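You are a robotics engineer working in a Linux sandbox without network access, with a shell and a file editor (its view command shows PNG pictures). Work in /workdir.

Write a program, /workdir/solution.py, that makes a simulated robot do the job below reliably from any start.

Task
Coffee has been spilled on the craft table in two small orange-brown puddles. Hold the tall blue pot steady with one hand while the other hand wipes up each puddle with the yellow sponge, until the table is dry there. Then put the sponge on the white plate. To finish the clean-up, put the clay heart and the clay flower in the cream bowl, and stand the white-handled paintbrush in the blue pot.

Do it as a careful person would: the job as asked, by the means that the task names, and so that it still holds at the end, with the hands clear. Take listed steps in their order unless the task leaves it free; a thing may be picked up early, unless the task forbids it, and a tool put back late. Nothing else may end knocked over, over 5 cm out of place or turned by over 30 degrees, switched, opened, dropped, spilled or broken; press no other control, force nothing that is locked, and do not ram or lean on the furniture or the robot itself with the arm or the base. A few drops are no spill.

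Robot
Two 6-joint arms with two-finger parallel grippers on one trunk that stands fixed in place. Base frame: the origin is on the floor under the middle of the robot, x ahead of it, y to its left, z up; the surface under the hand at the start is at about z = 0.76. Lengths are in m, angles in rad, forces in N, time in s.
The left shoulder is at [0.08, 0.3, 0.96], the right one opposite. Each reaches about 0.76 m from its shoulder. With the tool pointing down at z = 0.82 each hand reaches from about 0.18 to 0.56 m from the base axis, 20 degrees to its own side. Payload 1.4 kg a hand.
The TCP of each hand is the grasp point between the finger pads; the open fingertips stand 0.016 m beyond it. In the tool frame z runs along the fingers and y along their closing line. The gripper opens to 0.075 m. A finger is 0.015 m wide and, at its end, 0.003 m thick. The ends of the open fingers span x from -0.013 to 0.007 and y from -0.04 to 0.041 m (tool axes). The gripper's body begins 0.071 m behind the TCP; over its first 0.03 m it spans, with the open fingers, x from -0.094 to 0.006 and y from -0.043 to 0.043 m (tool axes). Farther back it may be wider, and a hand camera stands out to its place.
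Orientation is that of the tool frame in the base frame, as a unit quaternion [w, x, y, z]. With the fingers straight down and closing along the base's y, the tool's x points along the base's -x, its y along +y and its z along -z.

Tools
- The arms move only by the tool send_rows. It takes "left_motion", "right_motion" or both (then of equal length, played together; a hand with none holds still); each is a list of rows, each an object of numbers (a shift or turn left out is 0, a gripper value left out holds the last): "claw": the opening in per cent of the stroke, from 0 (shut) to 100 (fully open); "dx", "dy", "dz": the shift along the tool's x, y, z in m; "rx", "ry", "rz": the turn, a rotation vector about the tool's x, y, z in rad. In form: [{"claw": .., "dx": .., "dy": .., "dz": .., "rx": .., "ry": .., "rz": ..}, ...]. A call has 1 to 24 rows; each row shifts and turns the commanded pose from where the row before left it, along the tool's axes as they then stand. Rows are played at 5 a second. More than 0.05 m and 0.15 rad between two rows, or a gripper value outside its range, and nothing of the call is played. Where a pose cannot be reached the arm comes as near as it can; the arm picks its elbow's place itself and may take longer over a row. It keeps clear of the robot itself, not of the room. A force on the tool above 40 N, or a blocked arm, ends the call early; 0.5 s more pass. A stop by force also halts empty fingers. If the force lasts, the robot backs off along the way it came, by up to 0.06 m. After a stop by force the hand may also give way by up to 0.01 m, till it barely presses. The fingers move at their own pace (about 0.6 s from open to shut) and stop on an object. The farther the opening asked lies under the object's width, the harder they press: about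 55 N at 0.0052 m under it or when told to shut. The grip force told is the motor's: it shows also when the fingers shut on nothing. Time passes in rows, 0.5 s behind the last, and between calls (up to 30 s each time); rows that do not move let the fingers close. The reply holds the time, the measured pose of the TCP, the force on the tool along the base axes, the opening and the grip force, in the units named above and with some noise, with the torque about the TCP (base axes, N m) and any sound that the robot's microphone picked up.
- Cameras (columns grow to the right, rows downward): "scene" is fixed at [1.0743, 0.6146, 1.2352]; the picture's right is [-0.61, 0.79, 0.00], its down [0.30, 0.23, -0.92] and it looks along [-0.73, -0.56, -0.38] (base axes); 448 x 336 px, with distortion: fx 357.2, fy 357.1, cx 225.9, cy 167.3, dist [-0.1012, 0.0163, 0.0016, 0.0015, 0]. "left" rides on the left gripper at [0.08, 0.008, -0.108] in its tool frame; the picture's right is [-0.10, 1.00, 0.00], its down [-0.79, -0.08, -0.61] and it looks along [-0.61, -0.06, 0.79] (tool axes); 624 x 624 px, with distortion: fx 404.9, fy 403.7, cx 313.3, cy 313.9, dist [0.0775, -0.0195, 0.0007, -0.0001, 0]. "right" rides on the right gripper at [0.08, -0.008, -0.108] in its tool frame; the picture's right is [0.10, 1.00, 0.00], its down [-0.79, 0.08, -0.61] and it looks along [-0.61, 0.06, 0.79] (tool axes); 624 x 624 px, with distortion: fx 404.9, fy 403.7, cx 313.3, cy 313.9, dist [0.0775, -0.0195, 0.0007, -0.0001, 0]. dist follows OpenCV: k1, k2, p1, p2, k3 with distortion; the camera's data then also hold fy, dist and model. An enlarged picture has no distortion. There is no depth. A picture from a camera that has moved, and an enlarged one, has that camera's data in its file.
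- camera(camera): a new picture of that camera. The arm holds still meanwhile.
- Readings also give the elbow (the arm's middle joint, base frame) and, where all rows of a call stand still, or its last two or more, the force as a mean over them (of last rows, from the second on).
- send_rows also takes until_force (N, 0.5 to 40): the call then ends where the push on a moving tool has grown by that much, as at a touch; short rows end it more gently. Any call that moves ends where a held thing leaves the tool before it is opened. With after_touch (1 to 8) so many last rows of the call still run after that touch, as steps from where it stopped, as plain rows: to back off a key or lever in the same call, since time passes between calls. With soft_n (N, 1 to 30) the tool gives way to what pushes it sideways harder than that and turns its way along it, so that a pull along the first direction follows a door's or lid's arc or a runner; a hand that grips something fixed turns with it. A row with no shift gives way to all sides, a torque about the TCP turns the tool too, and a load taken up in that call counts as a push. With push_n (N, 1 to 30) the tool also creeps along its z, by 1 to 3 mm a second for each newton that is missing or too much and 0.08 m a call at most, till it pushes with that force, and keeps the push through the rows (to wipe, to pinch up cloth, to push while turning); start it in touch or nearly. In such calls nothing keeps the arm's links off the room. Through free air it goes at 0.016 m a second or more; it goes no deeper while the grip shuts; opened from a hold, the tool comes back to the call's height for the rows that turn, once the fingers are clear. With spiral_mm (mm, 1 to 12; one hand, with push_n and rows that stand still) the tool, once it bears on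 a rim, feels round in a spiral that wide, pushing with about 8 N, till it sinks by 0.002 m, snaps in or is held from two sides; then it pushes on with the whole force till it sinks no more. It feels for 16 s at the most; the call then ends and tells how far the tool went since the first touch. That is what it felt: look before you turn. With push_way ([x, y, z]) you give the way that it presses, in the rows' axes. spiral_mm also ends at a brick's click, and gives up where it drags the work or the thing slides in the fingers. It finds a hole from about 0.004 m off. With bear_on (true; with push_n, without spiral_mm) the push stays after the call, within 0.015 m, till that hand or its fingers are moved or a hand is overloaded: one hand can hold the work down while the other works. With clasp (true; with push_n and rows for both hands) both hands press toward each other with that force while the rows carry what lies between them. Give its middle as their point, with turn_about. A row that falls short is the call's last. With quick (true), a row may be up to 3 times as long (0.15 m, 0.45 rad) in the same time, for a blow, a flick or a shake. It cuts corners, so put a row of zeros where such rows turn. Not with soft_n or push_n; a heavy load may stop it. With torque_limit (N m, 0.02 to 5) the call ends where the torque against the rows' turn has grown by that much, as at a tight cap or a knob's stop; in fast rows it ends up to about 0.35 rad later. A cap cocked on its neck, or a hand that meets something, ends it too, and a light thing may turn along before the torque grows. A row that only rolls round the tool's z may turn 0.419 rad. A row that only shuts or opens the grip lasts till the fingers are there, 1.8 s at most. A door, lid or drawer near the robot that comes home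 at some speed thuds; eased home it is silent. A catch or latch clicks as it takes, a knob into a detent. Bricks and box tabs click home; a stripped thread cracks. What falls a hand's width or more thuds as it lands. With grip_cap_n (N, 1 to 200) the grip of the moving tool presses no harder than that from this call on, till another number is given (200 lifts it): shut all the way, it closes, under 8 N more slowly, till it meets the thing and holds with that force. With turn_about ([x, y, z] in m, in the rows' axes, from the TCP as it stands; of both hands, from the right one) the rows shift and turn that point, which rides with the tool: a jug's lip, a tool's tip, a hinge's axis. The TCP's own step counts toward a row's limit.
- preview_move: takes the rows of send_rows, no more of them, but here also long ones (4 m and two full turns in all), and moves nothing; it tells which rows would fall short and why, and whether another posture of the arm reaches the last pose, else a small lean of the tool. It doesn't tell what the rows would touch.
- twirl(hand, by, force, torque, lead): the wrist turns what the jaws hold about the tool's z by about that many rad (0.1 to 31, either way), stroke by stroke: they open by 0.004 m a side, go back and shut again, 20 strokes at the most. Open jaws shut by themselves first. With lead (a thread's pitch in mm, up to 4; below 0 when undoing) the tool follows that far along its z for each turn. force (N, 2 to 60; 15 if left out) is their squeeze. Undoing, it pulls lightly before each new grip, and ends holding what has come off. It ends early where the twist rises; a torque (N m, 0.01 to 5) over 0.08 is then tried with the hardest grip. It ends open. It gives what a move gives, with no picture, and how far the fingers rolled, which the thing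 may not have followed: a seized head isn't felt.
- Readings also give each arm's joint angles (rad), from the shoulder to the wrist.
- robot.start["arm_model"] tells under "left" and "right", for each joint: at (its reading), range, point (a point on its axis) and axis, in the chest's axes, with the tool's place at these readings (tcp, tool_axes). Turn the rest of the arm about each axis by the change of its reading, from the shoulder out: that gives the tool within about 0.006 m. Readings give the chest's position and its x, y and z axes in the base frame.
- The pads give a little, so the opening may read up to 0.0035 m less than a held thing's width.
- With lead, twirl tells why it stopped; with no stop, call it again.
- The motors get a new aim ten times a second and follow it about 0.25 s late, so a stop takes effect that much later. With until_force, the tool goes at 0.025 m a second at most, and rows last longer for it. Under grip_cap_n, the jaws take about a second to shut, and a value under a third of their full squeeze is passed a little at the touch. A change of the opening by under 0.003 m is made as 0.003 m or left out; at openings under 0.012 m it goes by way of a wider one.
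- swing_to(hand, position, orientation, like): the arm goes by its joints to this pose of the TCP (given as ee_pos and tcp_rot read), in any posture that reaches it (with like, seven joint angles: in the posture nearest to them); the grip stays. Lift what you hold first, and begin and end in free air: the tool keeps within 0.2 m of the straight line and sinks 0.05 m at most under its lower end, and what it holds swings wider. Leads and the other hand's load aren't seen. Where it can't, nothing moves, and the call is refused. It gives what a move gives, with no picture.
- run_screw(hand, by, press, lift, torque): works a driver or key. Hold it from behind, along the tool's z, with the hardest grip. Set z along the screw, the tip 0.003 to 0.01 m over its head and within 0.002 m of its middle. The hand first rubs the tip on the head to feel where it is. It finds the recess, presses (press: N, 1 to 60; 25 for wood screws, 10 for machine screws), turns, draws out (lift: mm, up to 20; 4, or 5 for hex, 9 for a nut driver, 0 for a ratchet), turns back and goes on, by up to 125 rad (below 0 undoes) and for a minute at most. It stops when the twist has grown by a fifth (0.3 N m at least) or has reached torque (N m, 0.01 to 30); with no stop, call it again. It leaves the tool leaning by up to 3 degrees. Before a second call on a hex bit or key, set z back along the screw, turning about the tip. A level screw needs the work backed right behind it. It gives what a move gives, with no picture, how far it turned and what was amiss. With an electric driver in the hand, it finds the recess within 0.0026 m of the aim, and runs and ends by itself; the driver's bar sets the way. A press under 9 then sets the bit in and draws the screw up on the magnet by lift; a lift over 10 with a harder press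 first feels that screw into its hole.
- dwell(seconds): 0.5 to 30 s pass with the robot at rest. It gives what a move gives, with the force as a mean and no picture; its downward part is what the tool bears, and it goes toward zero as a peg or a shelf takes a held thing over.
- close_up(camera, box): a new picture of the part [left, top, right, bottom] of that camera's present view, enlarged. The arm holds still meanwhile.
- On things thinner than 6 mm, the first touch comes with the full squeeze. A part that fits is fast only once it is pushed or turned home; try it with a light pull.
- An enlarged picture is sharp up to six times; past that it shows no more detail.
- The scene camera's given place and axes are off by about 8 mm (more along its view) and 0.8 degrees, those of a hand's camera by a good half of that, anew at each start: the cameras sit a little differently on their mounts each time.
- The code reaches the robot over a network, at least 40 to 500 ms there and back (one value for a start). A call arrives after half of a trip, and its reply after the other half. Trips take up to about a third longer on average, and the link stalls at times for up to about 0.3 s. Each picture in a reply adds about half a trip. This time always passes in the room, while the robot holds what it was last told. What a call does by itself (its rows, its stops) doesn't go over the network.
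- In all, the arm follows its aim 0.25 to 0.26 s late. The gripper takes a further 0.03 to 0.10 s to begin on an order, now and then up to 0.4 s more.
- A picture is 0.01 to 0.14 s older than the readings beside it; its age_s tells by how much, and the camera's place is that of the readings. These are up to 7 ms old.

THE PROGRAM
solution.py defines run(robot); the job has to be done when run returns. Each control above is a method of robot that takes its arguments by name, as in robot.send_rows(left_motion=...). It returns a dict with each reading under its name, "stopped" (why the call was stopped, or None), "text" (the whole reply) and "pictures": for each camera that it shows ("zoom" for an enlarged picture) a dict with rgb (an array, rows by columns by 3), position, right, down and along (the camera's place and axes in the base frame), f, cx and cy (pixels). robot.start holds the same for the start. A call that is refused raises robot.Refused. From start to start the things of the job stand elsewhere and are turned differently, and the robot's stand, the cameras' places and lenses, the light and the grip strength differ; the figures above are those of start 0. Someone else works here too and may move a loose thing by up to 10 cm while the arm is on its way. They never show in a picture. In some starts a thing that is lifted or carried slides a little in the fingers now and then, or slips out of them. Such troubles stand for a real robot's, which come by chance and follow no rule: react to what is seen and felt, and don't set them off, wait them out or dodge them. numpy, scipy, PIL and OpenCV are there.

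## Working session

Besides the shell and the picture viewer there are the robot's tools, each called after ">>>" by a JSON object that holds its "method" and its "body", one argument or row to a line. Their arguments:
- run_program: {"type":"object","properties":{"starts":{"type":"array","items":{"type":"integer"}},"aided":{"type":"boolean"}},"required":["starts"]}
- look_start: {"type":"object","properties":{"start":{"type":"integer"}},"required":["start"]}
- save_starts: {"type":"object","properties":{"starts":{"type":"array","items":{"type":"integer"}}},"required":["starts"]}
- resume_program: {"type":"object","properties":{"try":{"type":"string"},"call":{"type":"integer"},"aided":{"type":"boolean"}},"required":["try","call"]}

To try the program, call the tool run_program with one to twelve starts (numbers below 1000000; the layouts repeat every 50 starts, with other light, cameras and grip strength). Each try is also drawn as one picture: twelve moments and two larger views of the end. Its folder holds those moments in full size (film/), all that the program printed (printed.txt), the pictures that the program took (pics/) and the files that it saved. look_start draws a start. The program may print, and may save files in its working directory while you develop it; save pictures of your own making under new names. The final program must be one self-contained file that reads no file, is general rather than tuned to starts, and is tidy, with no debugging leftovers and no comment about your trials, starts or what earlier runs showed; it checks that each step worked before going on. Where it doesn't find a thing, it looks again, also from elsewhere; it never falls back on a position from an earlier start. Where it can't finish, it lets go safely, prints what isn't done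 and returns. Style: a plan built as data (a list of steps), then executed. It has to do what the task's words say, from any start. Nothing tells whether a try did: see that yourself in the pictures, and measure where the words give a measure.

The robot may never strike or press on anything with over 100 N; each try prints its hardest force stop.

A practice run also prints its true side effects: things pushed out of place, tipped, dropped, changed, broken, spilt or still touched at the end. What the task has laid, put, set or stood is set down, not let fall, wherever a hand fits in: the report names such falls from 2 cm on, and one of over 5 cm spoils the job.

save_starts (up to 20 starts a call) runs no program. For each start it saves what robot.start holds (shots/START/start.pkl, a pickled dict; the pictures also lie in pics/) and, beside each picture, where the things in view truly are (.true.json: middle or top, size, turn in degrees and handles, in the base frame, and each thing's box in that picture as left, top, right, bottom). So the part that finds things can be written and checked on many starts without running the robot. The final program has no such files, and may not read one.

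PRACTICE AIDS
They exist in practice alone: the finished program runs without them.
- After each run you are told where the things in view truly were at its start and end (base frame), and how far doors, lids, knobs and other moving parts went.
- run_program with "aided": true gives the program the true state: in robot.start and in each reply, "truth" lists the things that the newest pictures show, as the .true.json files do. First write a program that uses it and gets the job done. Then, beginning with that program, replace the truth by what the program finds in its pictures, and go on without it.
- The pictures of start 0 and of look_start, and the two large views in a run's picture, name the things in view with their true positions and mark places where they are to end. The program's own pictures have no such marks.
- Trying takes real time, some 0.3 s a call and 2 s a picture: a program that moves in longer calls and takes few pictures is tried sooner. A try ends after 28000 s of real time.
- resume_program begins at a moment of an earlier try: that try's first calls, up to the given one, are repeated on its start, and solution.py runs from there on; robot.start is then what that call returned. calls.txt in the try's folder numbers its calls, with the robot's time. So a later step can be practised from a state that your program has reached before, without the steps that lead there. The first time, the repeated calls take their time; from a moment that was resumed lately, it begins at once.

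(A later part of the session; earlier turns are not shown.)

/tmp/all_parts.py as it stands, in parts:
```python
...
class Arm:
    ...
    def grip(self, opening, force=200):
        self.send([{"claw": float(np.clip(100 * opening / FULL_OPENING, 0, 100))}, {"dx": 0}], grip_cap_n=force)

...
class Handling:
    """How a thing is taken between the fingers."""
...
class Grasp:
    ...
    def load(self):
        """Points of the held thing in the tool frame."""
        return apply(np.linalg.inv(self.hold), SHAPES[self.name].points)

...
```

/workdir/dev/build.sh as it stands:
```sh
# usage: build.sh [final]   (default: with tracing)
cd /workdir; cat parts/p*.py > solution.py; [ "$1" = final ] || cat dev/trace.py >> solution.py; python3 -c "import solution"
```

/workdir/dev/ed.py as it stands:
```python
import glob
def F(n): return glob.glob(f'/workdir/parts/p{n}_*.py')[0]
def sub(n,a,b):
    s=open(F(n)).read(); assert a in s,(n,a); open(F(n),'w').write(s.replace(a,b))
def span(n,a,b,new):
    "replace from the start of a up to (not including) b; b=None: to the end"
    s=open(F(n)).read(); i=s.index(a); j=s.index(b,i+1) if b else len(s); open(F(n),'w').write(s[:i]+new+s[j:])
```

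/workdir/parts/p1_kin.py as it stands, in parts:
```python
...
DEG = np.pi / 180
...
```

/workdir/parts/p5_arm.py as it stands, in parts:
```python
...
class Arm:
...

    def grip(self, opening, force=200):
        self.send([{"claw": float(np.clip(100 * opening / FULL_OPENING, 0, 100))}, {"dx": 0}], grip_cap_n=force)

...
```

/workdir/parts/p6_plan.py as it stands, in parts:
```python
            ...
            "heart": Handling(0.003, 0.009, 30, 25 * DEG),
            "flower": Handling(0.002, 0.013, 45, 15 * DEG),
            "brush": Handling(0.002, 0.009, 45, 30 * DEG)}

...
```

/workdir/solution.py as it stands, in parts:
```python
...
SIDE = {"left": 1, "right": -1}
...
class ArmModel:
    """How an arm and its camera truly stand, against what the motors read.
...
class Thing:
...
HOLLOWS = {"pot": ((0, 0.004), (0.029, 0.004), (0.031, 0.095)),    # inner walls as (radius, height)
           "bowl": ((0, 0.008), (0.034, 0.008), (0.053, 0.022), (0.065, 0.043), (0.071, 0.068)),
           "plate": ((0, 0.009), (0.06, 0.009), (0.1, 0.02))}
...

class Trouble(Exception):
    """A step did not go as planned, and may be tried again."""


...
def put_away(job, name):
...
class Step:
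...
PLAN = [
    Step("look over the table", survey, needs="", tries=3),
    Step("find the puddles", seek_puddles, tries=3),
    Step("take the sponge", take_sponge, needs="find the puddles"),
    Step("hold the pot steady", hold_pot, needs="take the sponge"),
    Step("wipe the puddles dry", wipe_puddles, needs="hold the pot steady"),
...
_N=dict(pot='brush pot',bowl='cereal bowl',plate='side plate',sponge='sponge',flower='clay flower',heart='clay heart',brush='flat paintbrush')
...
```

```bash
cd /workdir && ls runs | tail -60 | tr '\n' ' '; cat > dev/t_cap.py <<'EOF'
import pickle,glob,sys,numpy as np
for d in sorted(glob.glob('/workdir/runs/0'+sys.argv[1]+'_start*')):
    try: L=pickle.load(open(d+'/log.pkl','rb'))['log']
    except Exception as e: continue
    for h in ('left','right'):
        cur=None
        for i,(n,kw,rep) in enumerate(L):
            rows=kw.get(h+'_motion')
            if rows and 'claw' in rows[0]:
                if cur: print(d.split('/')[-1],h[0],cur[0],'cap',cur[1],' '.join(cur[2]))
                cur=None
                if rows[0]['claw']==0 and rep[h+'_grip_width']>0.002: cur=[i+1,kw.get('grip_cap_n'),[],None]
            if cur and h+'_grip_width' in rep:
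                v=(rep[h+'_grip_width']*1e3,rep[h+'_finger_force'])
                if cur[3] is None or abs(v[0]-cur[3][0])>0.6 or abs(v[1]-cur[3][1])>4:
                    cur[2].append(f'[{i+1}]{v[0]:.1f}/{v[1]:.0f}'); cur[3]=v
EOF
python3 dev/t_cap.py '2[01]' | sort -k5,5n -s | cut -c1-170
```

```text
014_start78 014_start80 014_start81 014_start88 015_start10 015_start11 015_start12 015_start14 015_start15 015_start54 015_start57 015_start58 015_start66 015_start78 015_start81 015_start9 016_start9 017_start9 018_start10 018_start50 018_start52 019_start17 019_start19 019_start20 019_start21 019_start23 019_start25 019_start27 019_start29 019_start33 019_start37 019_start39 019_start57 020_start107 020_start24 020_start32 020_start35 020_start36 020_start51 020_start53 020_start56 020_start59 020_start76 020_start79 020_start89 021_start101 021_start102 021_start105 021_start108 021_start113 021_start116 021_start118 021_start122 021_start130 021_start131 021_start134 021_start138 022_start101 023_start130 024_start130 020_start107 l 38 cap 8.5 [38]48.6/5 [39]45.3/5
020_start24 l 38 cap 8.5 [38]49.9/5 [39]45.2/7
020_start32 l 39 cap 8.5 [39]47.4/5 [40]44.5/5 [67]41.7/6
020_start35 l 38 cap 8.5 [38]49.0/5 [39]45.9/5 [54]42.8/6
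020_start36 l 37 cap 8.5 [37]45.2/6 [38]42.1/6
020_start51 l 38 cap 8.5 [38]48.5/7
020_start53 l 39 cap 8.5 [39]50.0/5 [40]47.0/5
020_start56 l 39 cap 8.5 [39]50.2/6 [40]47.0/5
020_start59 l 40 cap 8.5 [40]47.5/6 [41]46.2/6
020_start76 l 38 cap 8.5 [38]51.0/5 [39]46.0/6
020_start79 l 38 cap 8.5 [38]48.5/6
020_start89 l 39 cap 8.5 [39]48.0/6
021_start101 l 38 cap 8.5 [38]50.6/6 [39]47.5/6
021_start102 l 38 cap 8.5 [38]49.3/5 [39]46.2/6
021_start105 l 41 cap 8.5 [41]49.0/6
021_start108 l 40 cap 8.5 [40]46.9/6
021_start113 l 41 cap 8.5 [41]47.5/6
021_start116 l 38 cap 8.5 [38]50.4/5 [39]47.3/6
021_start118 l 38 cap 8.5 [38]46.7/6 [39]43.7/6
021_start122 l 41 cap 8.5 [41]49.0/6
021_start130 l 38 cap 8.5 [38]50.4/6 [39]45.7/6
021_start131 l 38 cap 8.5 [38]45.4/6
021_start134 l 41 cap 8.5 [41]48.0/6 [42]44.9/6
021_start138 l 38 cap 8.5 [38]48.8/5 [39]45.9/5
020_start107 r 48 cap 20 [48]7.8/21
020_start24 r 48 cap 20 [48]7.6/39
020_start32 r 49 cap 20 [49]7.0/40
020_start35 r 49 cap 20 [49]6.5/52
020_start36 r 48 cap 20 [48]7.0/18
020_start51 r 48 cap 20 [48]7.0/26
020_start53 r 51 cap 20 [51]6.7/38
020_start56 r 49 cap 20 [49]7.7/36
020_start59 r 51 cap 20 [51]6.7/49
020_start76 r 49 cap 20 [49]7.3/27
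020_start79 r 48 cap 20 [48]7.8/28
020_start89 r 49 cap 20 [49]6.5/44
021_start101 r 48 cap 20 [48]6.9/22
021_start102 r 52 cap 20 [52]6.7/51
021_start105 r 51 cap 20 [51]7.6/21
021_start108 r 50 cap 20 [50]6.5/44
021_start113 r 55 cap 20 [55]6.5/40
021_start116 r 51 cap 20 [51]6.3/22
021_start118 r 51 cap 20 [51]6.2/41
021_start122 r 54 cap 20 [54]6.5/49
021_start130 r 49 cap 20 [49]7.2/34
021_start131 r 49 cap 20 [49]6.5/50
021_start134 r 51 cap 20 [51]9.0/18
021_start138 r 51 cap 20 [51]6.7/51
020_start107 r 107 cap 30 [107]51.0/28
020_start24 r 102 cap 30 [102]54.5/31
020_start32 r 110 cap 30 [110]53.7/28
020_start35 r 104 cap 30 [104]54.4/29
020_start36 r 104 cap 30 [104]50.0/28 [106]49.0/28 [114]20.5/0 [115]0.0/22
020_start51 r 107 cap 30 [107]52.5/28 [117]51.8/28
020_start53 r 108 cap 30 [108]53.8/28 [118]53.0/30
020_start56 r 105 cap 30 [105]54.2/31
020_start59 r 114 cap 30 [114]49.8/28
020_start76 r 103 cap 30 [103]55.8/27
020_start79 r 105 cap 30 [105]54.5/28
020_start89 r 119 cap 30 [119]56.1/31
021_start101 r 109 cap 30 [109]18.3/0
021_start101 r 172 cap 30 [172]21.0/5
021_start101 r 193 cap 30 [193]48.9/20 [194]48.5/29
021_start102 r 110 cap 30 [110]54.2/29
021_start105 r 111 cap 30 [111]50.1/26
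021_start108 r 112 cap 30 [112]50.3/30
021_start113 r 112 cap 30 [112]53.2/29
021_start116 r 112 cap 30 [112]56.0/27
021_start118 r 106 cap 30 [106]52.4/28
021_start122 r 112 cap 30 [112]54.1/26 [121]53.7/31
021_start130 r 108 cap 30 [108]56.2/30
021_start131 r 107 cap 30 [107]54.4/27
021_start134 r 109 cap 30 [109]48.4/30
021_start138 r 115 cap 30 [115]54.0/28
020_start107 r 135 cap 45 [135]53.1/44 [137]17.1/0 [138]0.0/43
020_start107 r 150 cap 45 [150]44.1/40
020_start107 r 185 cap 45 [185]6.0/53
020_start107 r 207 cap 45 [207]6.0/54
020_start24 r 153 cap 45 [153]53.0/41
020_start24 r 180 cap 45 [180]6.0/49
020_start32 r 140 cap 45 [140]51.9/50
020_start32 r 170 cap 45 [170]6.1/50
020_start35 r 132 cap 45 [132]53.0/40
020_start35 r 159 cap 45 [159]6.1/51
020_start36 r 157 cap 45 [157]58.7/44 [158]0.0/0
020_start36 r 172 cap 45 [172]59.0/41
020_start36 r 200 cap 45 [200]6.0/52
020_start51 r 136 cap 45 [136]53.6/40
020_start51 r 166 cap 45 [166]5.9/45
020_start53 r 153 cap 45 [153]58.8/50 [154]0.0/35
020_start53 r 168 cap 45 [168]58.8/50 [169]60.0/0 [170]0.0/39
020_start53 r 215 cap 45 [215]66.4/50
020_start53 r 269 cap 45 [269]6.0/50
020_start56 r 131 cap 45 [131]58.8/40 [132]0.0/21
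020_start56 r 148 cap 45 [148]53.3/41
020_start56 r 176 cap 45 [176]6.0/50
020_start59 r 140 cap 45 [140]53.2/39
020_start59 r 183 cap 45 [183]6.3/44
020_start76 r 130 cap 45 [130]53.2/43
020_start76 r 156 cap 45 [156]6.0/50
020_start79 r 129 cap 45 [129]53.4/40
020_start79 r 160 cap 45 [160]6.0/52
020_start89 r 149 cap 45 [149]58.7/41
020_start89 r 180 cap 45 [180]6.1/49
021_start101 r 221 cap 45 [221]53.3/40
021_start101 r 249 cap 45 [249]6.1/48
021_start102 r 137 cap 45 [137]58.9/41
021_start102 r 168 cap 45 [168]6.2/48
021_start105 r 139 cap 45 [139]53.4/42
021_start105 r 177 cap 45 [177]6.0/49
021_start108 r 139 cap 45 [139]53.4/41
021_start108 r 176 cap 45 [176]6.1/49
021_start113 r 140 cap 45 [140]45.0/50
021_start113 r 171 cap 45 [171]6.0/50
021_start116 r 154 cap 45 [154]58.8/41
021_start116 r 179 cap 45 [179]5.9/50
021_start118 l 132 cap 45 [132]58.6/50
021_start118 r 160 cap 45 [160]53.2/50
021_start118 r 189 cap 45 [189]6.2/50
021_start122 r 154 cap 45 [154]52.4/42
021_start122 r 183 cap 45 [183]6.1/51
021_start130 r 147 cap 45 [147]58.7/43 [148]0.0/1
021_start130 r 162 cap 45 [162]53.6/45
021_start130 r 190 cap 45 [190]6.1/47
021_start131 r 134 cap 45 [134]64.1/44
021_start131 r 164 cap 45 [164]6.1/52
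021_start134 r 138 cap 45 [138]52.3/42
021_start134 r 168 cap 45 [168]6.2/50
021_start138 r 155 cap 45 [155]52.9/40 [157]25.5/0 [158]0.0/24
021_start138 r 172 cap 45 [172]53.6/39 [174]14.1/0 [175]0.0/29
021_start138 r 187 cap 45 [187]53.3/38
021_start138 r 273 cap 45 [273]5.9/56
021_start138 r 295 cap 45 [295]5.9/50
```

```bash
cd /workdir && cat parts/p3_find.py
```

```text
# -------------------------------------------------------------------------- things

def draw_outline(discs=(), polygon=None):
    """Evenly spaced points round a union of discs (x, y, r) and a polygon, all given in mm."""
    canvas = np.zeros((1000, 1000), np.uint8)
    for x, y, r in discs:
        cv2.circle(canvas, (round(500 + 4 * x), round(500 + 4 * y)), round(4 * r), 1, -1)
    if polygon:
        cv2.fillPoly(canvas, [np.round(500 + 4 * np.array(polygon)).astype(np.int32)], 1)
    contour = cv2.findContours(canvas, cv2.RETR_EXTERNAL, cv2.CHAIN_APPROX_NONE)[0][0][:, 0]
    return (contour[::max(len(contour) // 100, 6)] - 500) / 4000


@dataclass(frozen=True, eq=False)
class Shape:
    """What a thing looks like from above, and the room that it takes."""
    outline: np.ndarray     # its most telling level edge
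    level: float            # height of that edge over the table
    colour: str             # colour map that is high inside the edge
    period: float           # turn after which it looks the same; 0 if it is round
    match: float            # least score of a true find
    solids: tuple           # upright cylinders (x, y, radius, height) that cover it

    @property
    def size(self):
        return norm(self.outline).max()

    @property
    def points(self):
        return np.vstack([at_height(self.outline[::3], 0.0), at_height(self.outline[1::3], self.level)])


PETALS = ((-26.3, -10.7, 10.3), (-22.3, 17, 12.2), (3.1, 27, 12.6),
          (24.1, 1.2, 12.1), (15.6, -28.9, 9.4), (-12.8, -28.5, 11.1))
DOME = (-2, -5, 23)
BRUSH_HALF = 0.093          # the bristles are at the brush's +x end
SHAPES = {
    "pot": Shape(draw_outline([(0, 0, 34)]), 0.094, "blue", 0, 0.68, ((0, 0, 0.036, 0.095),)),
    "bowl": Shape(draw_outline([(0, 0, 74)]), 0.067, "cream", 0, 0.64, ((0, 0, 0.075, 0.068),)),
    "plate": Shape(draw_outline([(0, 0, 99.5)]), 0.019, "white", 0, 0.65, ((0, 0, 0.1, 0.02),)),
    "sponge": Shape(draw_outline(polygon=[(-44.5, -30), (44.5, -30), (44.5, 30), (-44.5, 30)]),
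                    0.031, "green", np.pi, 0.62,
                    tuple((x, y, 0.018, 0.032) for x in (-0.03, 0, 0.03) for y in (-0.014, 0.014))),
    "flower": Shape(draw_outline(PETALS + (DOME,)), 0.013, "pale", 2 * np.pi, 0.55,
                    ((0, 0, 0.04, 0.014), (-0.002, -0.005, 0.022, 0.035))),
    "heart": Shape(draw_outline([(-14.3, 11.2, 14.2), (14.3, 11.2, 14.2)],
                                [(0, -26), (24, 0.8), (0, 11), (-24, 0.8)]),
                   0.01, "pale", 2 * np.pi, 0.7, ((0, 0.003, 0.03, 0.012),)),
    "brush": Shape(draw_outline(polygon=[(-93, -2), (93, -3.5), (93, 3.5), (-93, 2)]),
                   0.004, "pale", 2 * np.pi, 0.7,
                   tuple((x, 0, 0.006, 0.007) for x in np.linspace(-0.09, 0.09, 15))),
}
STANDING_BRUSH = (0, 0, 0.068, 0.175)       # the room over the pot that it may lean into


@dataclass(eq=False)
class Thing:
    name: str
    xy: np.ndarray
    yaw: float
    base: float = 0.0       # height of its underside over the table
    score: float = 1.0
    in_view: float = 1.0    # share of it that the pictures showed
    contents: tuple = ()    # solids of what has been put in it
    upturned: object = None     # if it lies upside down: the pose of its mirror image, in its own frame

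    @property
    def fit(self):
        """The score of the part in view, as a share of what a true find has at least."""
        return self.score / max(self.in_view, 0.15) / SHAPES[self.name].match

    def is_sure(self, least_in_view=0.7, least_fit=1.0):
        return self.in_view > least_in_view and self.fit > least_fit

    def lies_like(self, other):
        period = SHAPES[self.name].period
        return norm(self.xy - other.xy) < 0.014 and (not period or abs(wrap(self.yaw - other.yaw, period)) < 15 * DEG)

    @property
    def rim(self):
        return apply(self.pose, at_height(SHAPES[self.name].outline[::5], SHAPES[self.name].level))

    @property
    def pose(self):
        return shift(*self.xy, TABLE + self.base) @ turn("z", self.yaw)

    @property
    def solids(self):
        solids = np.array(SHAPES[self.name].solids + self.contents, float)
        solids[:, :2] = apply(self.pose, at_height(solids[:, :2], 0.0))[:, :2]
        return solids + (0, 0, 0, self.base)

    def hull(self):
        ring = heading(np.linspace(0, 2 * np.pi, 16, endpoint=False))
        return np.vstack([at_height((x, y) + r * ring, TABLE + z)
                          for x, y, r, height in self.solids for z in (0, height)])


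# ------------------------------------------------------------------ finding things

WORK_AREA = ((0.22, -0.7), (0.8, 0.68))


def ramp(value, low, high):
    return np.clip((value - low) / (high - low), 0, 1)


def colour_maps(rgb, seen):
    """How much each pixel has each colour, from 0 to 1, judged against the wood in the picture."""
    red, green, blue = np.moveaxis(np.log(rgb + 6), -1, 0)
    warm, cool = red - green, blue - green
    wood = seen & (warm > -0.02) & (warm < 0.4) & (cool < -0.17) & (cool > -0.8) & (green > 4.6)
    plain = wood & (cool < -0.22)
    wood_warm, wood_cool = np.median([warm[plain], cool[plain]], 1) if plain.sum() > 200 else (0.2, -0.36)
    light = ramp(green, 4.2, 4.6) * ramp(warm, -0.12, -0.04)
    return {"blue": ramp(blue - red, 0.05, 0.3) * ramp(green, 5.2, 4.8),
            "green": ramp(wood_warm - warm, 0.26, 0.4) * ramp(-cool, 0.03, 0.15),
            "white": ramp(cool / wood_cool, 0.5, 0.3) * ramp(green, 4.7, 5.1),
            "pale": ramp(cool / wood_cool, 0.85, 0.55) * light,
            "cream": ramp(cool / wood_cool, 1.15, 0.85) * light,
            "red": ramp(warm - wood_warm, 0.1, 0.3),
            "wood": wood * ramp(cool / wood_cool, 0.45, 0.65)}


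def edge_field(rgb):
    """Strength and direction of edges as complex numbers, with the angle doubled."""
    light = np.log(rgb + 20)
    slope = cv2.Sobel(light, -1, 0, 1, scale=1 / 8) + 1j * cv2.Sobel(light, -1, 1, 0, scale=1 / 8)
    tensor = (slope**2).mean(-1)
    return tensor / (abs(tensor) + 0.025**2)


def top_views(views, grid, z, hiders=()):
    """For each view: the plane z from above, where it is seen, and how much the view counts there."""
    points = at_height(grid.xy, z)
    for view in views:
        open_to_view = np.ones_like(view.free)
        for thing in hiders:
            pixels = np.clip(view.project(thing.hull()), -5000, 5000).astype(np.int32)
            cv2.fillConvexPoly(open_to_view, cv2.convexHull(pixels), 0)
        footprint = view.footprint(points)
        smooth = blur(view.rgb, np.clip(0.4 * grid.step / footprint.min(), 0.5, 4))
        flat, seen = view.from_above(np.dstack([smooth, open_to_view]), grid, z)
        seen = grow(seen & (flat[..., 3] > 0.5), -1)
        if seen.any():
            yield np.ascontiguousarray(flat[..., :3]), seen, seen / (footprint**2 + 0.0007**2)


def evidence(name, views, grid, others, base):
    """Layers over the grid, averaged over the views: two of edges, the thing's colour, red, and 'seen'."""
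    shape = SHAPES[name]
    hiders = [thing for thing in others if SHAPES[thing.name].level > shape.level + 0.015]
    total = np.zeros(grid.shape + (5,), np.float32)
    for flat, seen, weight in top_views(views, grid, TABLE + base + shape.level, hiders):
        colours, edges = colour_maps(flat, seen), edge_field(blur(flat, 0.0007 / grid.step))
        colour = colours[shape.colour].astype(np.float32)
        if name == "brush":                     # keep only what is thin
            disc = cv2.getStructuringElement(cv2.MORPH_ELLIPSE, (round(0.018 / grid.step) | 1,) * 2)
            colour = cv2.morphologyEx(colour, cv2.MORPH_TOPHAT, disc)
        total += np.dstack([edges.real, edges.imag, colour, colours["red"], seen]) * weight[..., None]
    return total / np.maximum(total[..., 4:], 1e-6)


def probes(name, yaw):
    """Points about a thing's middle, and the weight of each evidence layer at each of them."""
    def group(points, *weights):
        return points, np.stack(np.broadcast_arrays(*weights, points[:, 0])[:-1], -1) / len(points)

    def stretch(start, end, y=0.0):
        return np.linspace((start, y), (end, y), round((end - start) / 0.002))

    if name == "brush":
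        groups = [group(stretch(-0.092, 0.05), 0, 0, 0.65, 0), group(stretch(0.079, 0.091), 0, 0, -0.1, 0.4),
                  group(stretch(-0.108, -0.095), 0, 0, -0.1, -0.1), group(stretch(0.06, 0.073), 0, 0, 0, -0.2),
                  *(group(stretch(-0.09, 0.09, y), 0, 0, -0.2, 0) for y in (-0.007, 0.007))]
    else:
        outline = SHAPES[name].outline
        along = np.roll(outline, -1, 0) - np.roll(outline, 1, 0)
        across = 2 * (np.arctan2(along[:, 1], along[:, 0]) + yaw) + np.pi
        groups = [group(outline, 0.7 * np.cos(across), 0.7 * np.sin(across), 0, 0),
                  group(np.vstack([outline[::2] * k for k in (0.3, 0.6, 0.85)]), 0, 0, 0.45, 0),
                  group(outline[::2] * (1 + 0.016 / norm(outline[::2]))[:, None], 0, 0, -0.25, 0)]
    points, weights = (np.vstack(part) for part in zip(*groups))
    return points @ turn("z", yaw)[:2, :2].T, weights


def search(name, views, grid, others, base):
    """The best place and turn for a thing on a coarse grid, off the other things."""
    layers = evidence(name, views, grid, others, base)
    reach = norm(probes(name, 0.0)[0]).max()
    half = int(reach / grid.step) + 2
    vacant = np.ones(grid.shape, bool)
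    for x, y, radius, _ in (solid for thing in others for solid in thing.solids):
        vacant &= norm(grid.xy - (x, y)) > radius + 0.004
    best = Thing(name, grid.low, 0.0, base, -1.0)
    for yaw in np.arange(0, SHAPES[name].period or 1e-3, 2.5 * grid.step / reach):
        points, weights = probes(name, yaw)
        kernel = np.zeros((2 * half + 1, 2 * half + 1, 4), np.float32)
        np.add.at(kernel, tuple(np.round(points / grid.step + half).astype(int).T), weights)
        score = vacant * sum(cv2.filter2D(layers[..., k], -1, kernel[..., k], borderType=cv2.BORDER_CONSTANT)
                             for k in np.flatnonzero(weights.any(0)))
        cell = np.unravel_index(score.argmax(), score.shape)
        if score[cell] > best.score:
            best = Thing(name, grid.xy[cell], yaw, base, score[cell])
    return best


def refine(thing, views, others):
    """The thing fitted finely, within some millimetres of where it was found."""
    shape, size = SHAPES[thing.name], SHAPES[thing.name].size
    grid = Grid(thing.xy - size - 0.04, thing.xy + size + 0.04, 0.001)
    layers = blur(evidence(thing.name, views, grid, others, thing.base), 0.8)
    moves = np.array(list(product(range(-3, 4), repeat=2)))
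    for step in (0.0022, 0.001, 0.0004):
        options = []
        for yaw in thing.yaw + np.arange(-3, 4) * step / size if shape.period else [0.0]:
            points, weights = probes(thing.name, yaw)
            cells = ((thing.xy + step * moves[:, None] + points - grid.low) / grid.step).astype(np.float32)
            values = cv2.remap(layers, cells[..., 1], cells[..., 0], cv2.INTER_LINEAR)
            score = (values[..., :4] * weights).sum((1, 2))
            k = score.argmax()
            options.append(replace(thing, xy=thing.xy + step * moves[k], yaw=yaw, score=score[k],
                                   in_view=values[k, :, 4].mean()))
        thing = max(options, key=lambda option: option.score)
    return thing


def find(name, views, others, area=WORK_AREA, base=0.0):
    return refine(search(name, views, Grid(*area, 0.002), others, base), views, others)


def either_way_up(flower, view):
    """The flower as it was found, or as it lies on its dome, tipped to some side, if that fits clearly better."""
    least_score = max(flower.score + 0.04, 0.62 * flower.in_view)
    for toward in np.arange(0, 360, 20) * DEG:
        frame = (shift(*flower.xy, TABLE + 0.031) @ turn("z", toward) @ turn("y", 27 * DEG)
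                 @ MIRROR @ shift(z=-TABLE - SHAPES["flower"].level))
        image = find("flower", [view.within(frame)], [], ((-0.075, -0.075), (0.075, 0.075)))
        if image.score > max(flower.score, least_score):
            flower = replace(flower, score=image.score, upturned=np.linalg.inv(flower.pose) @ frame @ image.pose)
    return flower


def along_brush(view, layers, poses, stations, offsets):
    """A picture's layers for each offset beside the brush, each pose of it, and each station along it."""
    axis = apply(poses, np.outer(stations, (1, 0, 0)) + (0, 0, SHAPES["brush"].level))
    aside = np.cross(poses[:, None, :3, 0], axis - view.pose[:3, 3])
    aside /= norm(aside)[..., None]
    return np.array([cv2.remap(layers, view.project(axis + offset * aside).astype(np.float32), None, cv2.INTER_LINEAR)
                     for offset in offsets])


def brush_scores(view, poses):
    """How well a view shows the brush at each of these poses in space: a light shaft with a red tip."""
    red, green, blue = np.moveaxis(np.log(blur(view.rgb, 0.8) + 6), -1, 0)
    layers = np.dstack([green + blue, red - green, view.free])

    def ridge(layer, start, end):
        stations = np.linspace(start, end, 3 + round((end - start) / 0.005))
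        left, middle, right = along_brush(view, layers, poses, stations, (-0.007, 0, 0.007))
        return (ramp((middle - np.maximum(left, right))[..., layer], 0.03, 0.35) * (middle[..., 2] > 0.99)).mean(1)

    return (0.6 * ridge(0, -0.09, 0.05) + 0.4 * ridge(1, 0.079, 0.09)
            - 0.15 * ridge(1, 0.064, 0.073) - 0.15 * ridge(1, 0.096, 0.105))


def rod_scores(view, poses):
    """How well a view shows a rod like the brush within 0.01 m of each pose, before any background."""
    red, green, blue = np.moveaxis(np.log(blur(view.rgb, 0.8) + 20), -1, 0)
    layers = np.dstack([0.6 * green, blue - red, red - green, view.free])
    strips = along_brush(view, layers, poses, np.linspace(-0.087, 0.087, 96), np.linspace(-0.017, 0.017, 35))
    strips = strips.reshape(35, len(poses), 12, 8, 4).mean(3)
    middle = (strips[5:-7] + strips[7:-5]) / 2
    to_left, to_right = (middle - strips[:-12])[..., :3], (middle - strips[12:])[..., :3]
    contrast = (to_left * to_right).sum(-1) / (np.maximum(norm(to_left), norm(to_right)) + 1e-6)
    seen = middle[..., 3] > 0.7
    return ((ramp(contrast, 0.03, 0.15) * seen).sum(-1) / np.maximum(seen.sum(-1), 7)).max(0)


def coffee_map(views, grid, things):
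    """Where the table looks like coffee, where like wood, and where it is seen at all."""
    total = np.zeros(grid.shape + (3,), np.float32)
    for flat, seen, weight in top_views(views, grid, TABLE, things):
        colours = colour_maps(flat, seen)
        total += np.dstack([colours["red"], colours["wood"], seen]) * weight[..., None]
    return np.moveaxis(total / np.maximum(total[..., 2:], 1e-6) > 0.6, -1, 0)


def find_bare_table(views, things):
    """The x of the table's front edge, and of the mat that covers its far side."""
    grid = Grid((0.22, -0.3), (0.85, 0.3), 0.002)
    _, wood, seen = coffee_map(views, grid, things)
    bare = np.flatnonzero(wood.sum(1) > 0.4 * seen.sum(1))
    run = max(np.split(bare, 1 + np.flatnonzero(np.diff(bare) > 3)), key=len)
    return grid.xy[run[[0, -1]], 0, 0] if len(run) > 100 else None


def find_puddles(views, things, bare):
    """The points of each coffee-coloured patch that has bare wood round it, largest first."""
    grid = Grid((bare[0] + 0.012, WORK_AREA[0][1]), (bare[1], WORK_AREA[1][1]), 0.002)
    coffee, wood, seen = coffee_map(views, grid, things)
    count, labels = cv2.connectedComponents(grow(grow(coffee, -2), 2).astype(np.uint8))
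    puddles = []
    for patch in (labels == k for k in range(1, count)):
        round_it = grow(patch, 7) & ~grow(patch, 2) & seen
        if 0.0005 < patch.sum() * grid.step**2 < 0.012 and wood[round_it].sum() > 0.72 * round_it.sum():
            puddles.append(grid.xy[patch | grow(patch, 5) & ~seen])
    return sorted(puddles, key=len, reverse=True)


def stain_map(view, grid, things, dry):
    """How much warmer in colour each cell is than the dry wood beside it, and where that is seen."""
    for flat, seen, _ in top_views([view], grid, TABLE, things):
        warm = np.log((flat[..., 0] + 6) / (flat[..., 1] + 6))
        wood = dry & (colour_maps(flat, seen)["wood"] > 0.5)
        if wood.sum() > 300:
            return (warm - np.percentile(warm[wood], 90)) * seen, seen
    return np.zeros(grid.shape), np.zeros(grid.shape, bool)
```

```bash
cd /workdir && sed -n 165,176p runs/020_start53/calls.txt | cut -c1-200; grep -n "STEP\|TRUTH\|grasp" runs/020_start53/trace.txt | cut -c1-160 | head -40; sed -n 172,178p runs/021_start138/calls.txt | cut -c1-200
```

```text
165 350.5 s camera
166 352.2 s send_rows
167 353.0 s send_rows
168 354.7 s send_rows
169 357.5 s send_rows
170 358.6 s dwell
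171 360.1 s send_rows
172 363.1 s send_rows
173 363.2 s camera
174 368.9 s send_rows
175 388.4 s send_rows
176 393.8 s send_rows
1:[0] STEP look over the table
10:[28] STEP find the puddles
12:[28] STEP take the sponge
13:[30] grasp sponge left w60 tilt25 c0.1 [-0.005  0.   ]
18:[40] STEP hold the pot steady
19:[41] grasp pot right w5 tilt30 c0.1 [ 0.014 -0.03 ]
23:[51] STEP wipe the puddles dry
32:[76] STEP let go of the pot
33:[80] STEP put the sponge on the plate
44:[97] STEP put the clay heart in the bowl
45:[98] grasp heart right w52 tilt20 c1.3 [ 0.011 -0.001]
61:[125] STEP put the clay flower in the bowl
62:[126] grasp flower right w51 tilt40 c2.3 [ 0.017 -0.011]
66:[136]    TRUTH moved flower [ 0.558 -0.022  0.777] [ 0.548 -0.038  0.777] 113.0 0
71:[145] grasp flower right w57 tilt40 c1.3 [0.02 0.02]
78:[158] grasp flower right w57 tilt40 c1.3 [0.02 0.02]
90:[182]    TRUTH moved flower [ 0.524 -0.072  0.777] [ 0.464 -0.114  0.777] 45.0 148
91:[183]    TRUTH moved flower [ 0.464 -0.114  0.777] [ 0.45  -0.125  0.779] 67.0 145
92:[184]    TRUTH moved flower [ 0.45  -0.125  0.779] [ 0.444 -0.128  0.781] 78.0 138
93:[185]    TRUTH moved flower [ 0.444 -0.128  0.781] [ 0.46  -0.117  0.774] 61.0 153
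95:[189] grasp flower right w53 tilt30 c1.3 [ 0.027 -0.014]
104:[204] grasp flower right w52 tilt30 c1.2 [ 0.026 -0.015]
113:[224] grasp flower right w57 tilt45 c2.3 [0.011 0.011]
122:[236] grasp flower right w48 tilt15 c1.6 [ 0.001 -0.029]
126:[247]    TRUTH moved flower [ 0.469 -0.119  0.774] [ 0.497 -0.161  0.774] 31.0 154
127:[247]    TRUTH moved brush [ 0.41  -0.182  0.764] [ 0.405 -0.189  0.764] -177.0 45
129:[248] STEP put down what is held
130:[249] STEP stand the paintbrush in the pot
134:[256] grasp brush right w7 tilt25 c0.1 [ 0.04 -0.  ]
138:[270]    TRUTH moved flower [ 0.496 -0.162  0.774] [ 0.489 -0.173  0.777] 37.0 149
160:[301]    TRUTH moved brush [ 0.572 -0.134  0.858] [ 0.582 -0.144  0.845] -51.0 63
162:[305] STEP take the hands clear
172 370.7 s send_rows
173 373.4 s send_rows
174 375.2 s send_rows
175 376.4 s dwell
176 378.6 s send_rows
177 378.7 s camera
178 384.6 s send_rows
```

```bash
cd /workdir && python3 - <<'EOF'
import sys; sys.path.insert(0,'dev')
from ed import *
sub(6,'Handling(0.002, 0.013, 45, 15 * DEG)','Handling(0.002, 0.013, FULL_SQUEEZE, 15 * DEG)')
sub(6,'Handling(0.002, 0.009, 45, 30 * DEG)','Handling(0.002, 0.009, FULL_SQUEEZE, 30 * DEG)')
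sub(5,'def grip(self, opening, force=200):','def grip(self, opening, force=FULL_SQUEEZE):')
EOF
cat parts/p1_kin.py parts/p4_room.py
```

```text
"""Clean up the craft table: wipe the coffee, then put away sponge, clay pieces and brush.

The program first calibrates both arms from overlapping pictures of the table.  All
later poses are 4 x 4 matrices in that corrected base frame.  The job is the list PLAN
at the end of the file; each step looks, acts, and checks its own result.
"""
from collections import Counter
from contextlib import contextmanager, suppress
from copy import copy
from dataclasses import dataclass, replace
from functools import lru_cache
from itertools import combinations, product
from operator import itemgetter

import cv2
import numpy as np
from scipy.optimize import least_squares
from scipy.spatial import cKDTree
from scipy.spatial.distance import cdist
from scipy.spatial.transform import Rotation

# --------------------------------------------------------------------------- poses

TABLE = 0.76
SIDE = {"left": 1, "right": -1}
DEG = np.pi / 180
MIRROR = np.diag([1, -1, 1, 1])


def turn(axis, angle):
    """Rotation about the axis 'x', 'y' or 'z'; an array of angles gives an array of poses."""
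    angle = np.asarray(angle, float)
    i, j = {"x": (1, 2), "y": (2, 0), "z": (0, 1)}[axis]
    pose = np.tile(np.eye(4), angle.shape + (1, 1))
    pose[..., i, i] = pose[..., j, j] = np.cos(angle)
    pose[..., j, i] = np.sin(angle)
    pose[..., i, j] = -np.sin(angle)
    return pose


def shift(x=0.0, y=0.0, z=0.0):
    way = np.stack(np.broadcast_arrays(x, y, z), -1)
    pose = np.tile(np.eye(4), way.shape[:-1] + (1, 1))
    pose[..., :3, 3] = way
    return pose


def make_pose(position, rotation):
    pose = shift(*position)
    pose[:3, :3] = rotation.as_matrix()
    return pose


def twist_pose(twist):
    return make_pose(twist[:3], Rotation.from_rotvec(twist[3:]))


def twist_between(a, b):
    """Shift and rotation vector that lead from pose a to pose b, in a's axes."""
    step = np.linalg.inv(a) @ b
    return np.r_[step[:3, 3], Rotation.from_matrix(step[:3, :3]).as_rotvec()]


def apply(pose, points):
    return points @ np.swapaxes(pose[..., :3, :3], -1, -2) + pose[..., None, :3, 3]


def at_height(xy, z):
    xy = np.asarray(xy, float)
    return np.concatenate([xy, np.broadcast_to(z, xy.shape[:-1])[..., None]], -1)


def heading(angle):
    return np.stack([np.cos(angle), np.sin(angle)], -1)


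def norm(vectors):
    return np.linalg.norm(vectors, axis=-1)


def wrap(angle, period=2 * np.pi):
    return (angle + period / 2) % period - period / 2


def every(*choices):
    """All combinations of the choices, as one array for each of them."""
    return np.array(list(product(*choices)), float).T


def tool_pose(position, yaw, tilt, bank=0.0, roll=0.0):
    """Fingers down and then swung forward by tilt, where forward is the heading yaw."""
    place = shift(*np.moveaxis(np.asarray(position, float), -1, 0))
    return place @ turn("z", yaw) @ turn("x", bank) @ turn("y", np.pi - tilt) @ turn("z", roll)


# ---------------------------------------------------------------------- kinematics
# Joint angles are kept with the right arm's signs for both arms.

SHOULDER = {hand: np.array([0.06, 0.3 * side, 0.96]) for hand, side in SIDE.items()}
SHOULDER_OUT, UPPER_ARM, FOREARM, WRIST_LINK = 0.02, 0.264, (0.245, 0.06), 0.074
WRIST_TO_TOOL = turn("y", np.pi / 2) @ shift(0.044, 0, 0.1663)
STRAIGHT_ELBOW = np.arctan2(FOREARM[1], FOREARM[0])
JOINT_LOW = np.array([-1.5, -1.536, STRAIGHT_ELBOW + 0.4, -1.536, 0.035, -2.059])
JOINT_HIGH = np.array([1.5, 2.059, 3.054, 1.536, 3.106, 2.059])


def link_frames(hand, q):
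    """Frames at the elbow, the wrist's pitch joint, the wrist's centre and the tool."""
    q = np.moveaxis(q, -1, 0)
    elbow = (shift(*SHOULDER[hand]) @ turn("z", q[0]) @ shift(SHOULDER_OUT)
             @ turn("y", q[1]) @ shift(z=UPPER_ARM) @ turn("y", q[2] - np.pi / 2))
    pitch = elbow @ shift(FOREARM[0], 0, FOREARM[1])
    wrist = pitch @ turn("y", q[3]) @ shift(WRIST_LINK)
    tool = wrist @ turn("z", np.pi / 2 - q[4]) @ turn("x", q[5]) @ WRIST_TO_TOOL
    return elbow, pitch, wrist, tool


def forward(hand, q):
    return link_frames(hand, q)[-1]


def inverse(hand, pose):
    """Joint angles for the pose; out of reach, the elbow comes out straight."""
    wrist = pose @ np.linalg.inv(WRIST_TO_TOOL)
    x, y, z = np.moveaxis(wrist[..., :3, 3] - SHOULDER[hand], -1, 0)
    base = np.arctan2(y, x)
    m = turn("z", -base) @ wrist
    pitch = np.arctan2(-m[..., 2, 0], m[..., 0, 0])
    out = np.hypot(x, y) - SHOULDER_OUT - WRIST_LINK * np.cos(pitch)
    up = z + WRIST_LINK * np.sin(pitch)
    fore = np.hypot(*FOREARM)
    cos = np.clip((out**2 + up**2 - UPPER_ARM**2 - fore**2) / (2 * UPPER_ARM * fore), -1, 1)
    bend = np.arccos(cos)
    shoulder = np.arctan2(out, up) - np.arctan2(fore * np.sin(bend), UPPER_ARM + fore * cos)
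    elbow = bend + STRAIGHT_ELBOW
    return np.stack([base, shoulder, elbow, pitch - shoulder - elbow + np.pi / 2,
                     np.arccos(np.clip(m[..., 1, 0], -1, 1)),
                     np.arctan2(-m[..., 1, 2], m[..., 1, 1])], -1)


def azimuth(hand, point):
    return np.arctan2(point[1] - SHOULDER[hand][1], point[0] - SHOULDER[hand][0])


def joint_room(q):
    """Angle left to the nearest joint limit."""
    return np.minimum(q - JOINT_LOW, JOINT_HIGH - q).min(-1)


class ArmModel:
    """How an arm and its camera truly stand, against what the motors read.

    The values are six joint offsets, four sags under the arm's weight, the camera's
    shift and turn on its mount, and a shift of the whole arm.
    """
    EXPECTED = np.r_[np.zeros(6), 0.019, 0.012, 0.008, 0.01, np.zeros(9)]
    SPREAD = np.r_[[0.003] * 3, [0.05] * 3, 0.005, 0.005, 0.002, 0.003,
                   [0.006] * 3, [0.007] * 3, [0.03] * 3]

    def __init__(self, hand, values=EXPECTED):
        self.hand, self.values = hand, values.copy()

    def joint_error(self, q):
        fore = q[..., 1] + q[..., 2] - np.pi / 2
        wrist = np.cos(fore + q[..., 3]) * np.sin(q[..., 4])
        elbow = 0.25 * np.cos(fore - STRAIGHT_ELBOW) + 0.085 * wrist
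        loads = np.stack([0.4 * np.sin(q[..., 1]) + elbow, elbow, wrist,
                          np.cos(q[..., 4]) * np.sin(fore + q[..., 3])], -1)
        error = np.zeros_like(q) + self.values[:6]
        error[..., 1:5] += loads * self.values[6:10]
        return error

    def pose(self, q):
        """The true tool pose at these readings."""
        return shift(*self.values[16:]) @ forward(self.hand, q + self.joint_error(q))

    def joints(self, pose):
        """The readings at which the tool truly has this pose."""
        q = inverse(self.hand, shift(*-self.values[16:]) @ pose)
        return q - self.joint_error(q)

    def mount(self):
        """The camera's pose in the tool frame."""
        side = SIDE[self.hand]
        axes = [[-0.0974 * side, 0.9952, 0.0], [-0.7873, -0.077 * side, -0.6117],
                [-0.6088, -0.0596 * side, 0.7911]]
        return make_pose(self.values[10:13] + [0.08, 0.0078 * side, -0.108],
                         Rotation.from_rotvec(self.values[13:16]) * Rotation.from_matrix(axes).inv())


# ----------------------------------------------------------------------- clearance
# The robot and what it holds are balls (x, y, z, radius); things are upright cylinders.

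FULL_OPENING = 0.075
FINGER_SLICES = ((0.0143, -0.008, 0.0034), (0.005, -0.015, 0.005), (-0.005, -0.024, 0.007),
                 (-0.017, -0.035, 0.011), (-0.03, -0.05, 0.016), (-0.044, -0.072, 0.022),
                 (-0.058, -0.094, 0.025))                        # z, far edge in x, thickness
HOLLOWS = {"pot": ((0, 0.004), (0.029, 0.004), (0.031, 0.095)),    # inner walls as (radius, height)
           "bowl": ((0, 0.008), (0.034, 0.008), (0.053, 0.022), (0.065, 0.043), (0.071, 0.068)),
           "plate": ((0, 0.009), (0.06, 0.009), (0.1, 0.02))}


def hand_balls(hand, opening):
    """The hand in the tool frame: fingers, slide, motors, and the camera on its stalk."""
    balls = [(x, side * (opening + thick) / 2, z, thick / 2)
             for side in (-1, 1) for z, edge, thick in FINGER_SLICES
             for x in np.linspace(edge + thick / 2, 0.0065 - thick / 2, 2 + int(-edge / 0.02))]
    balls += [(x, y, -0.08, 0.014) for x in np.linspace(-0.082, -0.006, 4) for y in (-0.032, 0, 0.032)]
    balls += [(-0.044, 0, z, 0.032) for z in (-0.11, -0.145, -0.18)]
    balls += [(x, 0.005 * SIDE[hand], -0.12, 0.008) for x in (0, 0.02, 0.04, 0.06)]
    return np.array(balls + [(0.086, 0.008 * SIDE[hand], -0.116, 0.019)])


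def place_balls(pose, balls):
    centres = apply(pose, balls[:, :3])
    return at_height(centres, balls[:, 3])


def arm_balls(hand, pose, balls):
    """The given balls of the tool frame, with those of wrist and forearm, in the base frame."""
    elbow, pitch, wrist, _ = link_frames(hand, inverse(hand, pose))
    return np.concatenate([place_balls(pose, balls),
                           place_balls(wrist, np.array([[0, 0, 0.06, 0.044]])),
                           place_balls(pitch, np.array([[0, 0, 0, 0.048]])),
                           place_balls(elbow, np.array([[x, 0, 0.06, 0.04] for x in (0, 0.06, 0.12, 0.18)]))], -2)


def gap_to_things(balls, things):
    """Least distance from the balls to the things; leading axes of balls are kept."""
    gap = np.full(balls.shape[:-2], 1.0)
    up = balls[..., 2] - TABLE
    for thing in things:
        for k, (x, y, radius, height) in enumerate(thing.solids):
            out = np.hypot(balls[..., 0] - x, balls[..., 1] - y)
            beside, above = out - radius, up - height
            away = np.where((beside > 0) & (above > 0), np.hypot(beside, above), np.maximum(beside, above))
            if k == 0 and thing.name in HOLLOWS:
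                wall = np.array(HOLLOWS[thing.name])
                runs = np.diff(wall, axis=0) / norm(np.diff(wall, axis=0))[:, None]
                within = [(up - z) * dr - (out - r) * dz for (r, z), (dr, dz) in zip(wall, runs)]
                away = np.maximum(away, np.min(within, 0))
            gap = np.minimum(gap, (away - balls[..., 3]).min(-1))
    return gap


def gap_to_table(balls):
    return (balls[..., 2] - balls[..., 3]).min(-1) - TABLE


def gap_to_balls(balls, others):
    """Least distance from the balls to other balls, up to 0.06 m."""
    flat = balls.reshape(-1, 4)
    gap = np.full(len(flat), 0.06)
    near = np.flatnonzero(np.isfinite(cKDTree(others[:, :3]).query(flat[:, :3], distance_upper_bound=0.15)[0]))
    for part in np.array_split(near, 1 + len(near) // 2000):
        gap[part] = (cdist(flat[part, :3], others[:, :3]) - others[:, 3]).min(1) - flat[part, 3]
    return gap.reshape(balls.shape[:-1]).min(-1)


def line(start, end, step=0.015):
    """Poses from just after start to end, on a straight line and turning evenly."""
    twist = twist_between(start, end)
    count = max(1, int(np.ceil(max(norm(twist[:3]), 0.15 * norm(twist[3:])) / step)))
    return np.array([start @ twist_pose(twist * k / count) for k in range(1, count + 1)])


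def joint_distance(change):
    return norm(change * (2, 2, 1.5, 1, 1, 1))


def joint_line(start, end, step):
    count = max(1, int(np.ceil(joint_distance(end - start) / step)))
    return np.linspace(start, end, count + 1)[1:]
```

```bash
cd /workdir && python3 - <<'EOF'
import sys; sys.path.insert(0,'dev')
from ed import *
sub(5,'''class Trouble(Exception):''','''FULL_SQUEEZE = 200      # the grip cap that stands for none


class Trouble(Exception):''')
EOF
cat > dev/resume_at.py <<'EOF'
# dev: go on from a resumed moment with the calibration and things of the earlier try
def _go(robot, RUN, CALL, names):
    L=_pickle.load(open(f'/workdir/runs/{RUN}/log.pkl','rb'))
    robot.start["pictures"]={h:robot.camera(camera=h)["pictures"][h] for h in SIDE}
    def prep(job):
        for h,v in L['cal'].items(): job.arms[h].model=ArmModel(h,v)
        T={}
        for n,kw,rep in L['log'][:CALL-1]:
            for t in rep.get('truth') or []:
                if isinstance(t,dict) and 'centre' in t: T[t['name']]=t
        for n,full in _N.items():
            if n in names or n in HOLLOWS:
                job.things[n]=Thing(n,np.array(T[full]['centre'][:2]),0.0); job.lost.add(n)
            else: job.put_away.append(n)
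        job.homes={n:t.xy for n,t in job.things.items()}
        job.bare=eval([l for l in open(f'/workdir/runs/{RUN}/trace.txt') if ' puddles [' in l][-1].split('] [')[-1].replace(']','').strip().replace('  ',' ').replace(' ',','))
    PLAN[:]=[Step("look over the table",prep,needs="")]+[Step("put "+n,put_away,(n,)) for n in names[:1]]+[PLAN[-1]]
    _run2(robot)
_run2=run
EOF
grep " puddles \[" runs/020_start53/trace.txt runs/021_start138/trace.txt
sh dev/build.sh; cat dev/resume_at.py >> solution.py; echo 'def run(robot): _go(robot,"020_start53",170,["flower","brush"])' >> solution.py
```

```text
runs/020_start53/trace.txt:[28] puddles [(918, [0.437, 0.019]), (718, [0.546, 0.089])] [0.298 0.614]
runs/021_start138/trace.txt:[28] puddles [(982, [0.536, 0.021]), (788, [0.645, 0.092])] [0.394 0.714]
```

>>> {"method": "resume_program", "body": {
  "try": "020_start53",
  "call": 170,
  "aided": true
}}

```text
start 53: the program ran to its end; ended at 598 s after 100 calls; force stops 0; side effects: none; picture: runs/025_start53/film.png
truly, at the start (base frame, m): brush pot middle [0.565, -0.129, 0.808], turned -41.0 degrees; sponge middle [0.46, 0.152, 0.776]; side plate middle [0.413, 0.34, 0.77], turned -100.0 degrees; clay heart middle [0.59, -0.225, 0.766], turned 180.0 degrees; cereal bowl middle [0.389, -0.38, 0.794], turned -6.0 degrees; clay flower middle [0.558, -0.022, 0.777], turned 88.0 degrees; flat paintbrush middle [0.41, -0.182, 0.764], turned -156.0 degrees; brush pot top [0.565, -0.129, 0.764], turned -41.0 degrees; fine paintbrush middle [0.43, -0.733, 0.764], turned -89.0 degrees; red paint dish middle [0.55, -0.63, 0.773], turned 180.0 degrees; wide paintbrush middle [0.47, -0.733, 0.764], turned -89.0 degrees
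truly, at the end (base frame, m): brush pot middle [0.566, -0.13, 0.808], turned -42.0 degrees; sponge middle [0.413, 0.342, 0.782]; side plate middle [0.413, 0.34, 0.77], turned -100.0 degrees; clay heart middle [0.39, -0.379, 0.774], turned -178.0 degrees; cereal bowl middle [0.389, -0.38, 0.794], turned -6.0 degrees; clay flower middle [0.395, -0.372, 0.799], turned -66.0 degrees; flat paintbrush middle [0.41, -0.182, 0.764], turned -156.0 degrees; brush pot top [0.566, -0.13, 0.764], turned -42.0 degrees; right table drawer middle [0.529, -0.34, 0.653], slid to 0.0 (shut 0.0, open 0.33); red paint dish middle [0.55, -0.63, 0.773], turned 180.0 degrees; fine paintbrush middle [0.43, -0.733, 0.764], turned -89.0 degrees
truly, parts that move: left table drawer slides from 0 (shut) to 330 (open) mm: 0 at the start, 0 to 0 on the way, 0 at the end; right table drawer slides from 0 (shut) to 330 (open) mm: 0 at the start, 0 to 0 on the way, 0 at the end; silver bottle flip lid turns from 0 (shut) to 150 (open) degrees: -0 at the start, -0 to -0 on the way, -0 at the end; raw sienna bottle flip lid turns from 0 (shut) to 150 (open) degrees: 0 at the start, 0 to 0 on the way, 0 at the end; snow white bottle flip lid turns from 0 (shut) to 150 (open) degrees: -0 at the start, -0 to -0 on the way, -0 at the end; ivory bottle flip lid turns from 0 (shut) to 150 (open) degrees: -0 at the start, -0 to -0 on the way, -0 at the end
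put flower: stopped in row 1 (right hand): the held thing left the tool; the commanded pose is now the measured one
put flower: the flower is not seen in its place
put flower: the flower is nowhere to be seen
Not done: put flower
cpu 75 MB 262
```

```bash
cd /workdir && cut -c1-170 runs/025_start53/trace.txt | head -70
```

```text
[0] STEP look over the table
[0] STEP put flower
put flower: stopped in row 1 (right hand): the held thing left the tool; the commanded pose is now the measured one
[3]    see pot(0.565,-0.132,0) s1.08 v1.00
[5]    see bowl(0.388,-0.384,0) s0.92 v1.00
[7]    see plate(0.411,0.338,0) s0.81 v1.00
[9]    see flower(0.520,-0.075,-97) s0.65 v0.96
[9]    see flower(-0.022,-0.004,81) s0.56 v1.00
[9]    see flower(-0.020,-0.010,100) s0.59 v1.00
[9]    see flower(-0.012,-0.013,119) s0.59 v0.99
[9]    see flower(-0.007,-0.012,142) s0.61 v0.99
[9]    see flower(0.000,-0.007,103) s0.66 v0.99
[9]    see flower(0.004,0.004,-133) s0.70 v0.99
[9]    see flower(-0.000,0.008,-89) s0.57 v1.00
[9]    see flower(-0.016,0.017,48) s0.58 v1.00
[9]    see flower(-0.021,0.010,59) s0.57 v1.00
[9]    see flower(-0.026,0.005,82) s0.55 v1.00
[9]    see flower(-0.015,-0.007,-118) s0.53 v1.00
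[12]    see brush(0.410,-0.184,-155) s0.98 v1.00
[14] grasp flower right w57 tilt-7 c2.3 [0.021 0.007]
[22]    held w59.3 F49.5
[23]    inhand flower [-3. -2.  2.] tilt 151 2 w 0.0593 at [ 0.517 -0.084  0.839]
[26]    see bowl(0.387,-0.382,0) s0.94 v0.47
[28]    see bowl(0.388,-0.382,0) s0.78 v0.50
[30]    see bowl(0.388,-0.380,0) s0.92 v0.48
[31]      slide miss [0.6 0.7 0.1]
[32]      slide miss [ 0.2 -0.2  2.3]
[33]      slide miss [ 2.7 -2.   6.7]
[35]      slide miss [-1.   0.2 -1.5]
[36]    TRUTH moved flower [ 0.396 -0.385  0.798] [ 0.395 -0.372  0.799] -66.0 125
[39]    see flower(0.390,-0.378,-54) s0.37 v1.00
[41]    see flower(0.401,-0.373,-92) s0.41 v1.00
[43]    see flower(0.405,-0.374,-175) s0.38 v1.00
[45]    see flower(0.401,-0.373,-91) s0.40 v1.00
put flower: the flower is not seen in its place
[47]    see bowl(0.389,-0.383,0) s0.94 v1.00
[49]    see flower(0.404,-0.368,124) s0.39 v1.00
[51]    see flower(0.401,-0.373,-91) s0.39 v1.00
[53]    see flower(0.405,-0.373,-175) s0.41 v1.00
[55]    see flower(0.401,-0.373,-92) s0.39 v1.00
[57]    see flower(0.614,-0.305,-39) s0.31 v0.95
[59]    see flower(0.602,-0.378,-145) s0.44 v0.85
[59]    see flower(-0.086,-0.086,-15) s0.00 v0.00
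[59]    see flower(-0.037,-0.070,58) s0.07 v0.37
[59]    see flower(-0.023,-0.020,-118) s0.52 v0.90
[59]    see flower(-0.007,-0.000,-39) s0.43 v0.98
[59]    see flower(-0.019,-0.017,-69) s0.45 v0.94
[59]    see flower(-0.011,-0.001,-5) s0.43 v0.98
[59]    see flower(-0.015,-0.003,119) s0.42 v0.98
[59]    see flower(-0.031,0.049,69) s0.34 v1.00
[59]    see flower(-0.035,0.037,-100) s0.32 v1.00
[59]    see flower(-0.004,-0.035,97) s0.41 v0.99
[59]    see flower(-0.038,0.043,-109) s0.34 v1.00
[59]    see flower(-0.072,0.060,131) s0.38 v0.79
[59]    see flower(-0.086,-0.086,-15) s0.00 v0.00
[62]    see flower(0.659,-0.383,77) s0.43 v1.00
[64]    see flower(0.660,-0.395,124) s0.46 v0.91
[64]    see flower(0.038,-0.041,-48) s0.38 v0.94
[64]    see flower(-0.039,-0.008,-37) s0.43 v0.97
[64]    see flower(-0.024,-0.023,3) s0.47 v0.94
[64]    see flower(-0.013,-0.031,-54) s0.47 v0.97
[64]    see flower(-0.005,-0.010,57) s0.51 v0.84
[64]    see flower(0.037,0.048,-53) s0.38 v0.94
[64]    see flower(0.025,0.013,64) s0.42 v0.97
[64]    see flower(0.030,0.042,-130) s0.38 v0.98
[64]    see flower(0.010,0.026,89) s0.42 v0.97
[64]    see flower(-0.030,0.041,-169) s0.44 v0.91
[64]    see flower(-0.043,0.033,-140) s0.45 v0.90
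[64]    see flower(-0.055,0.015,-172) s0.45 v0.85
[64]    see flower(-0.049,0.004,-122) s0.43 v0.94
```

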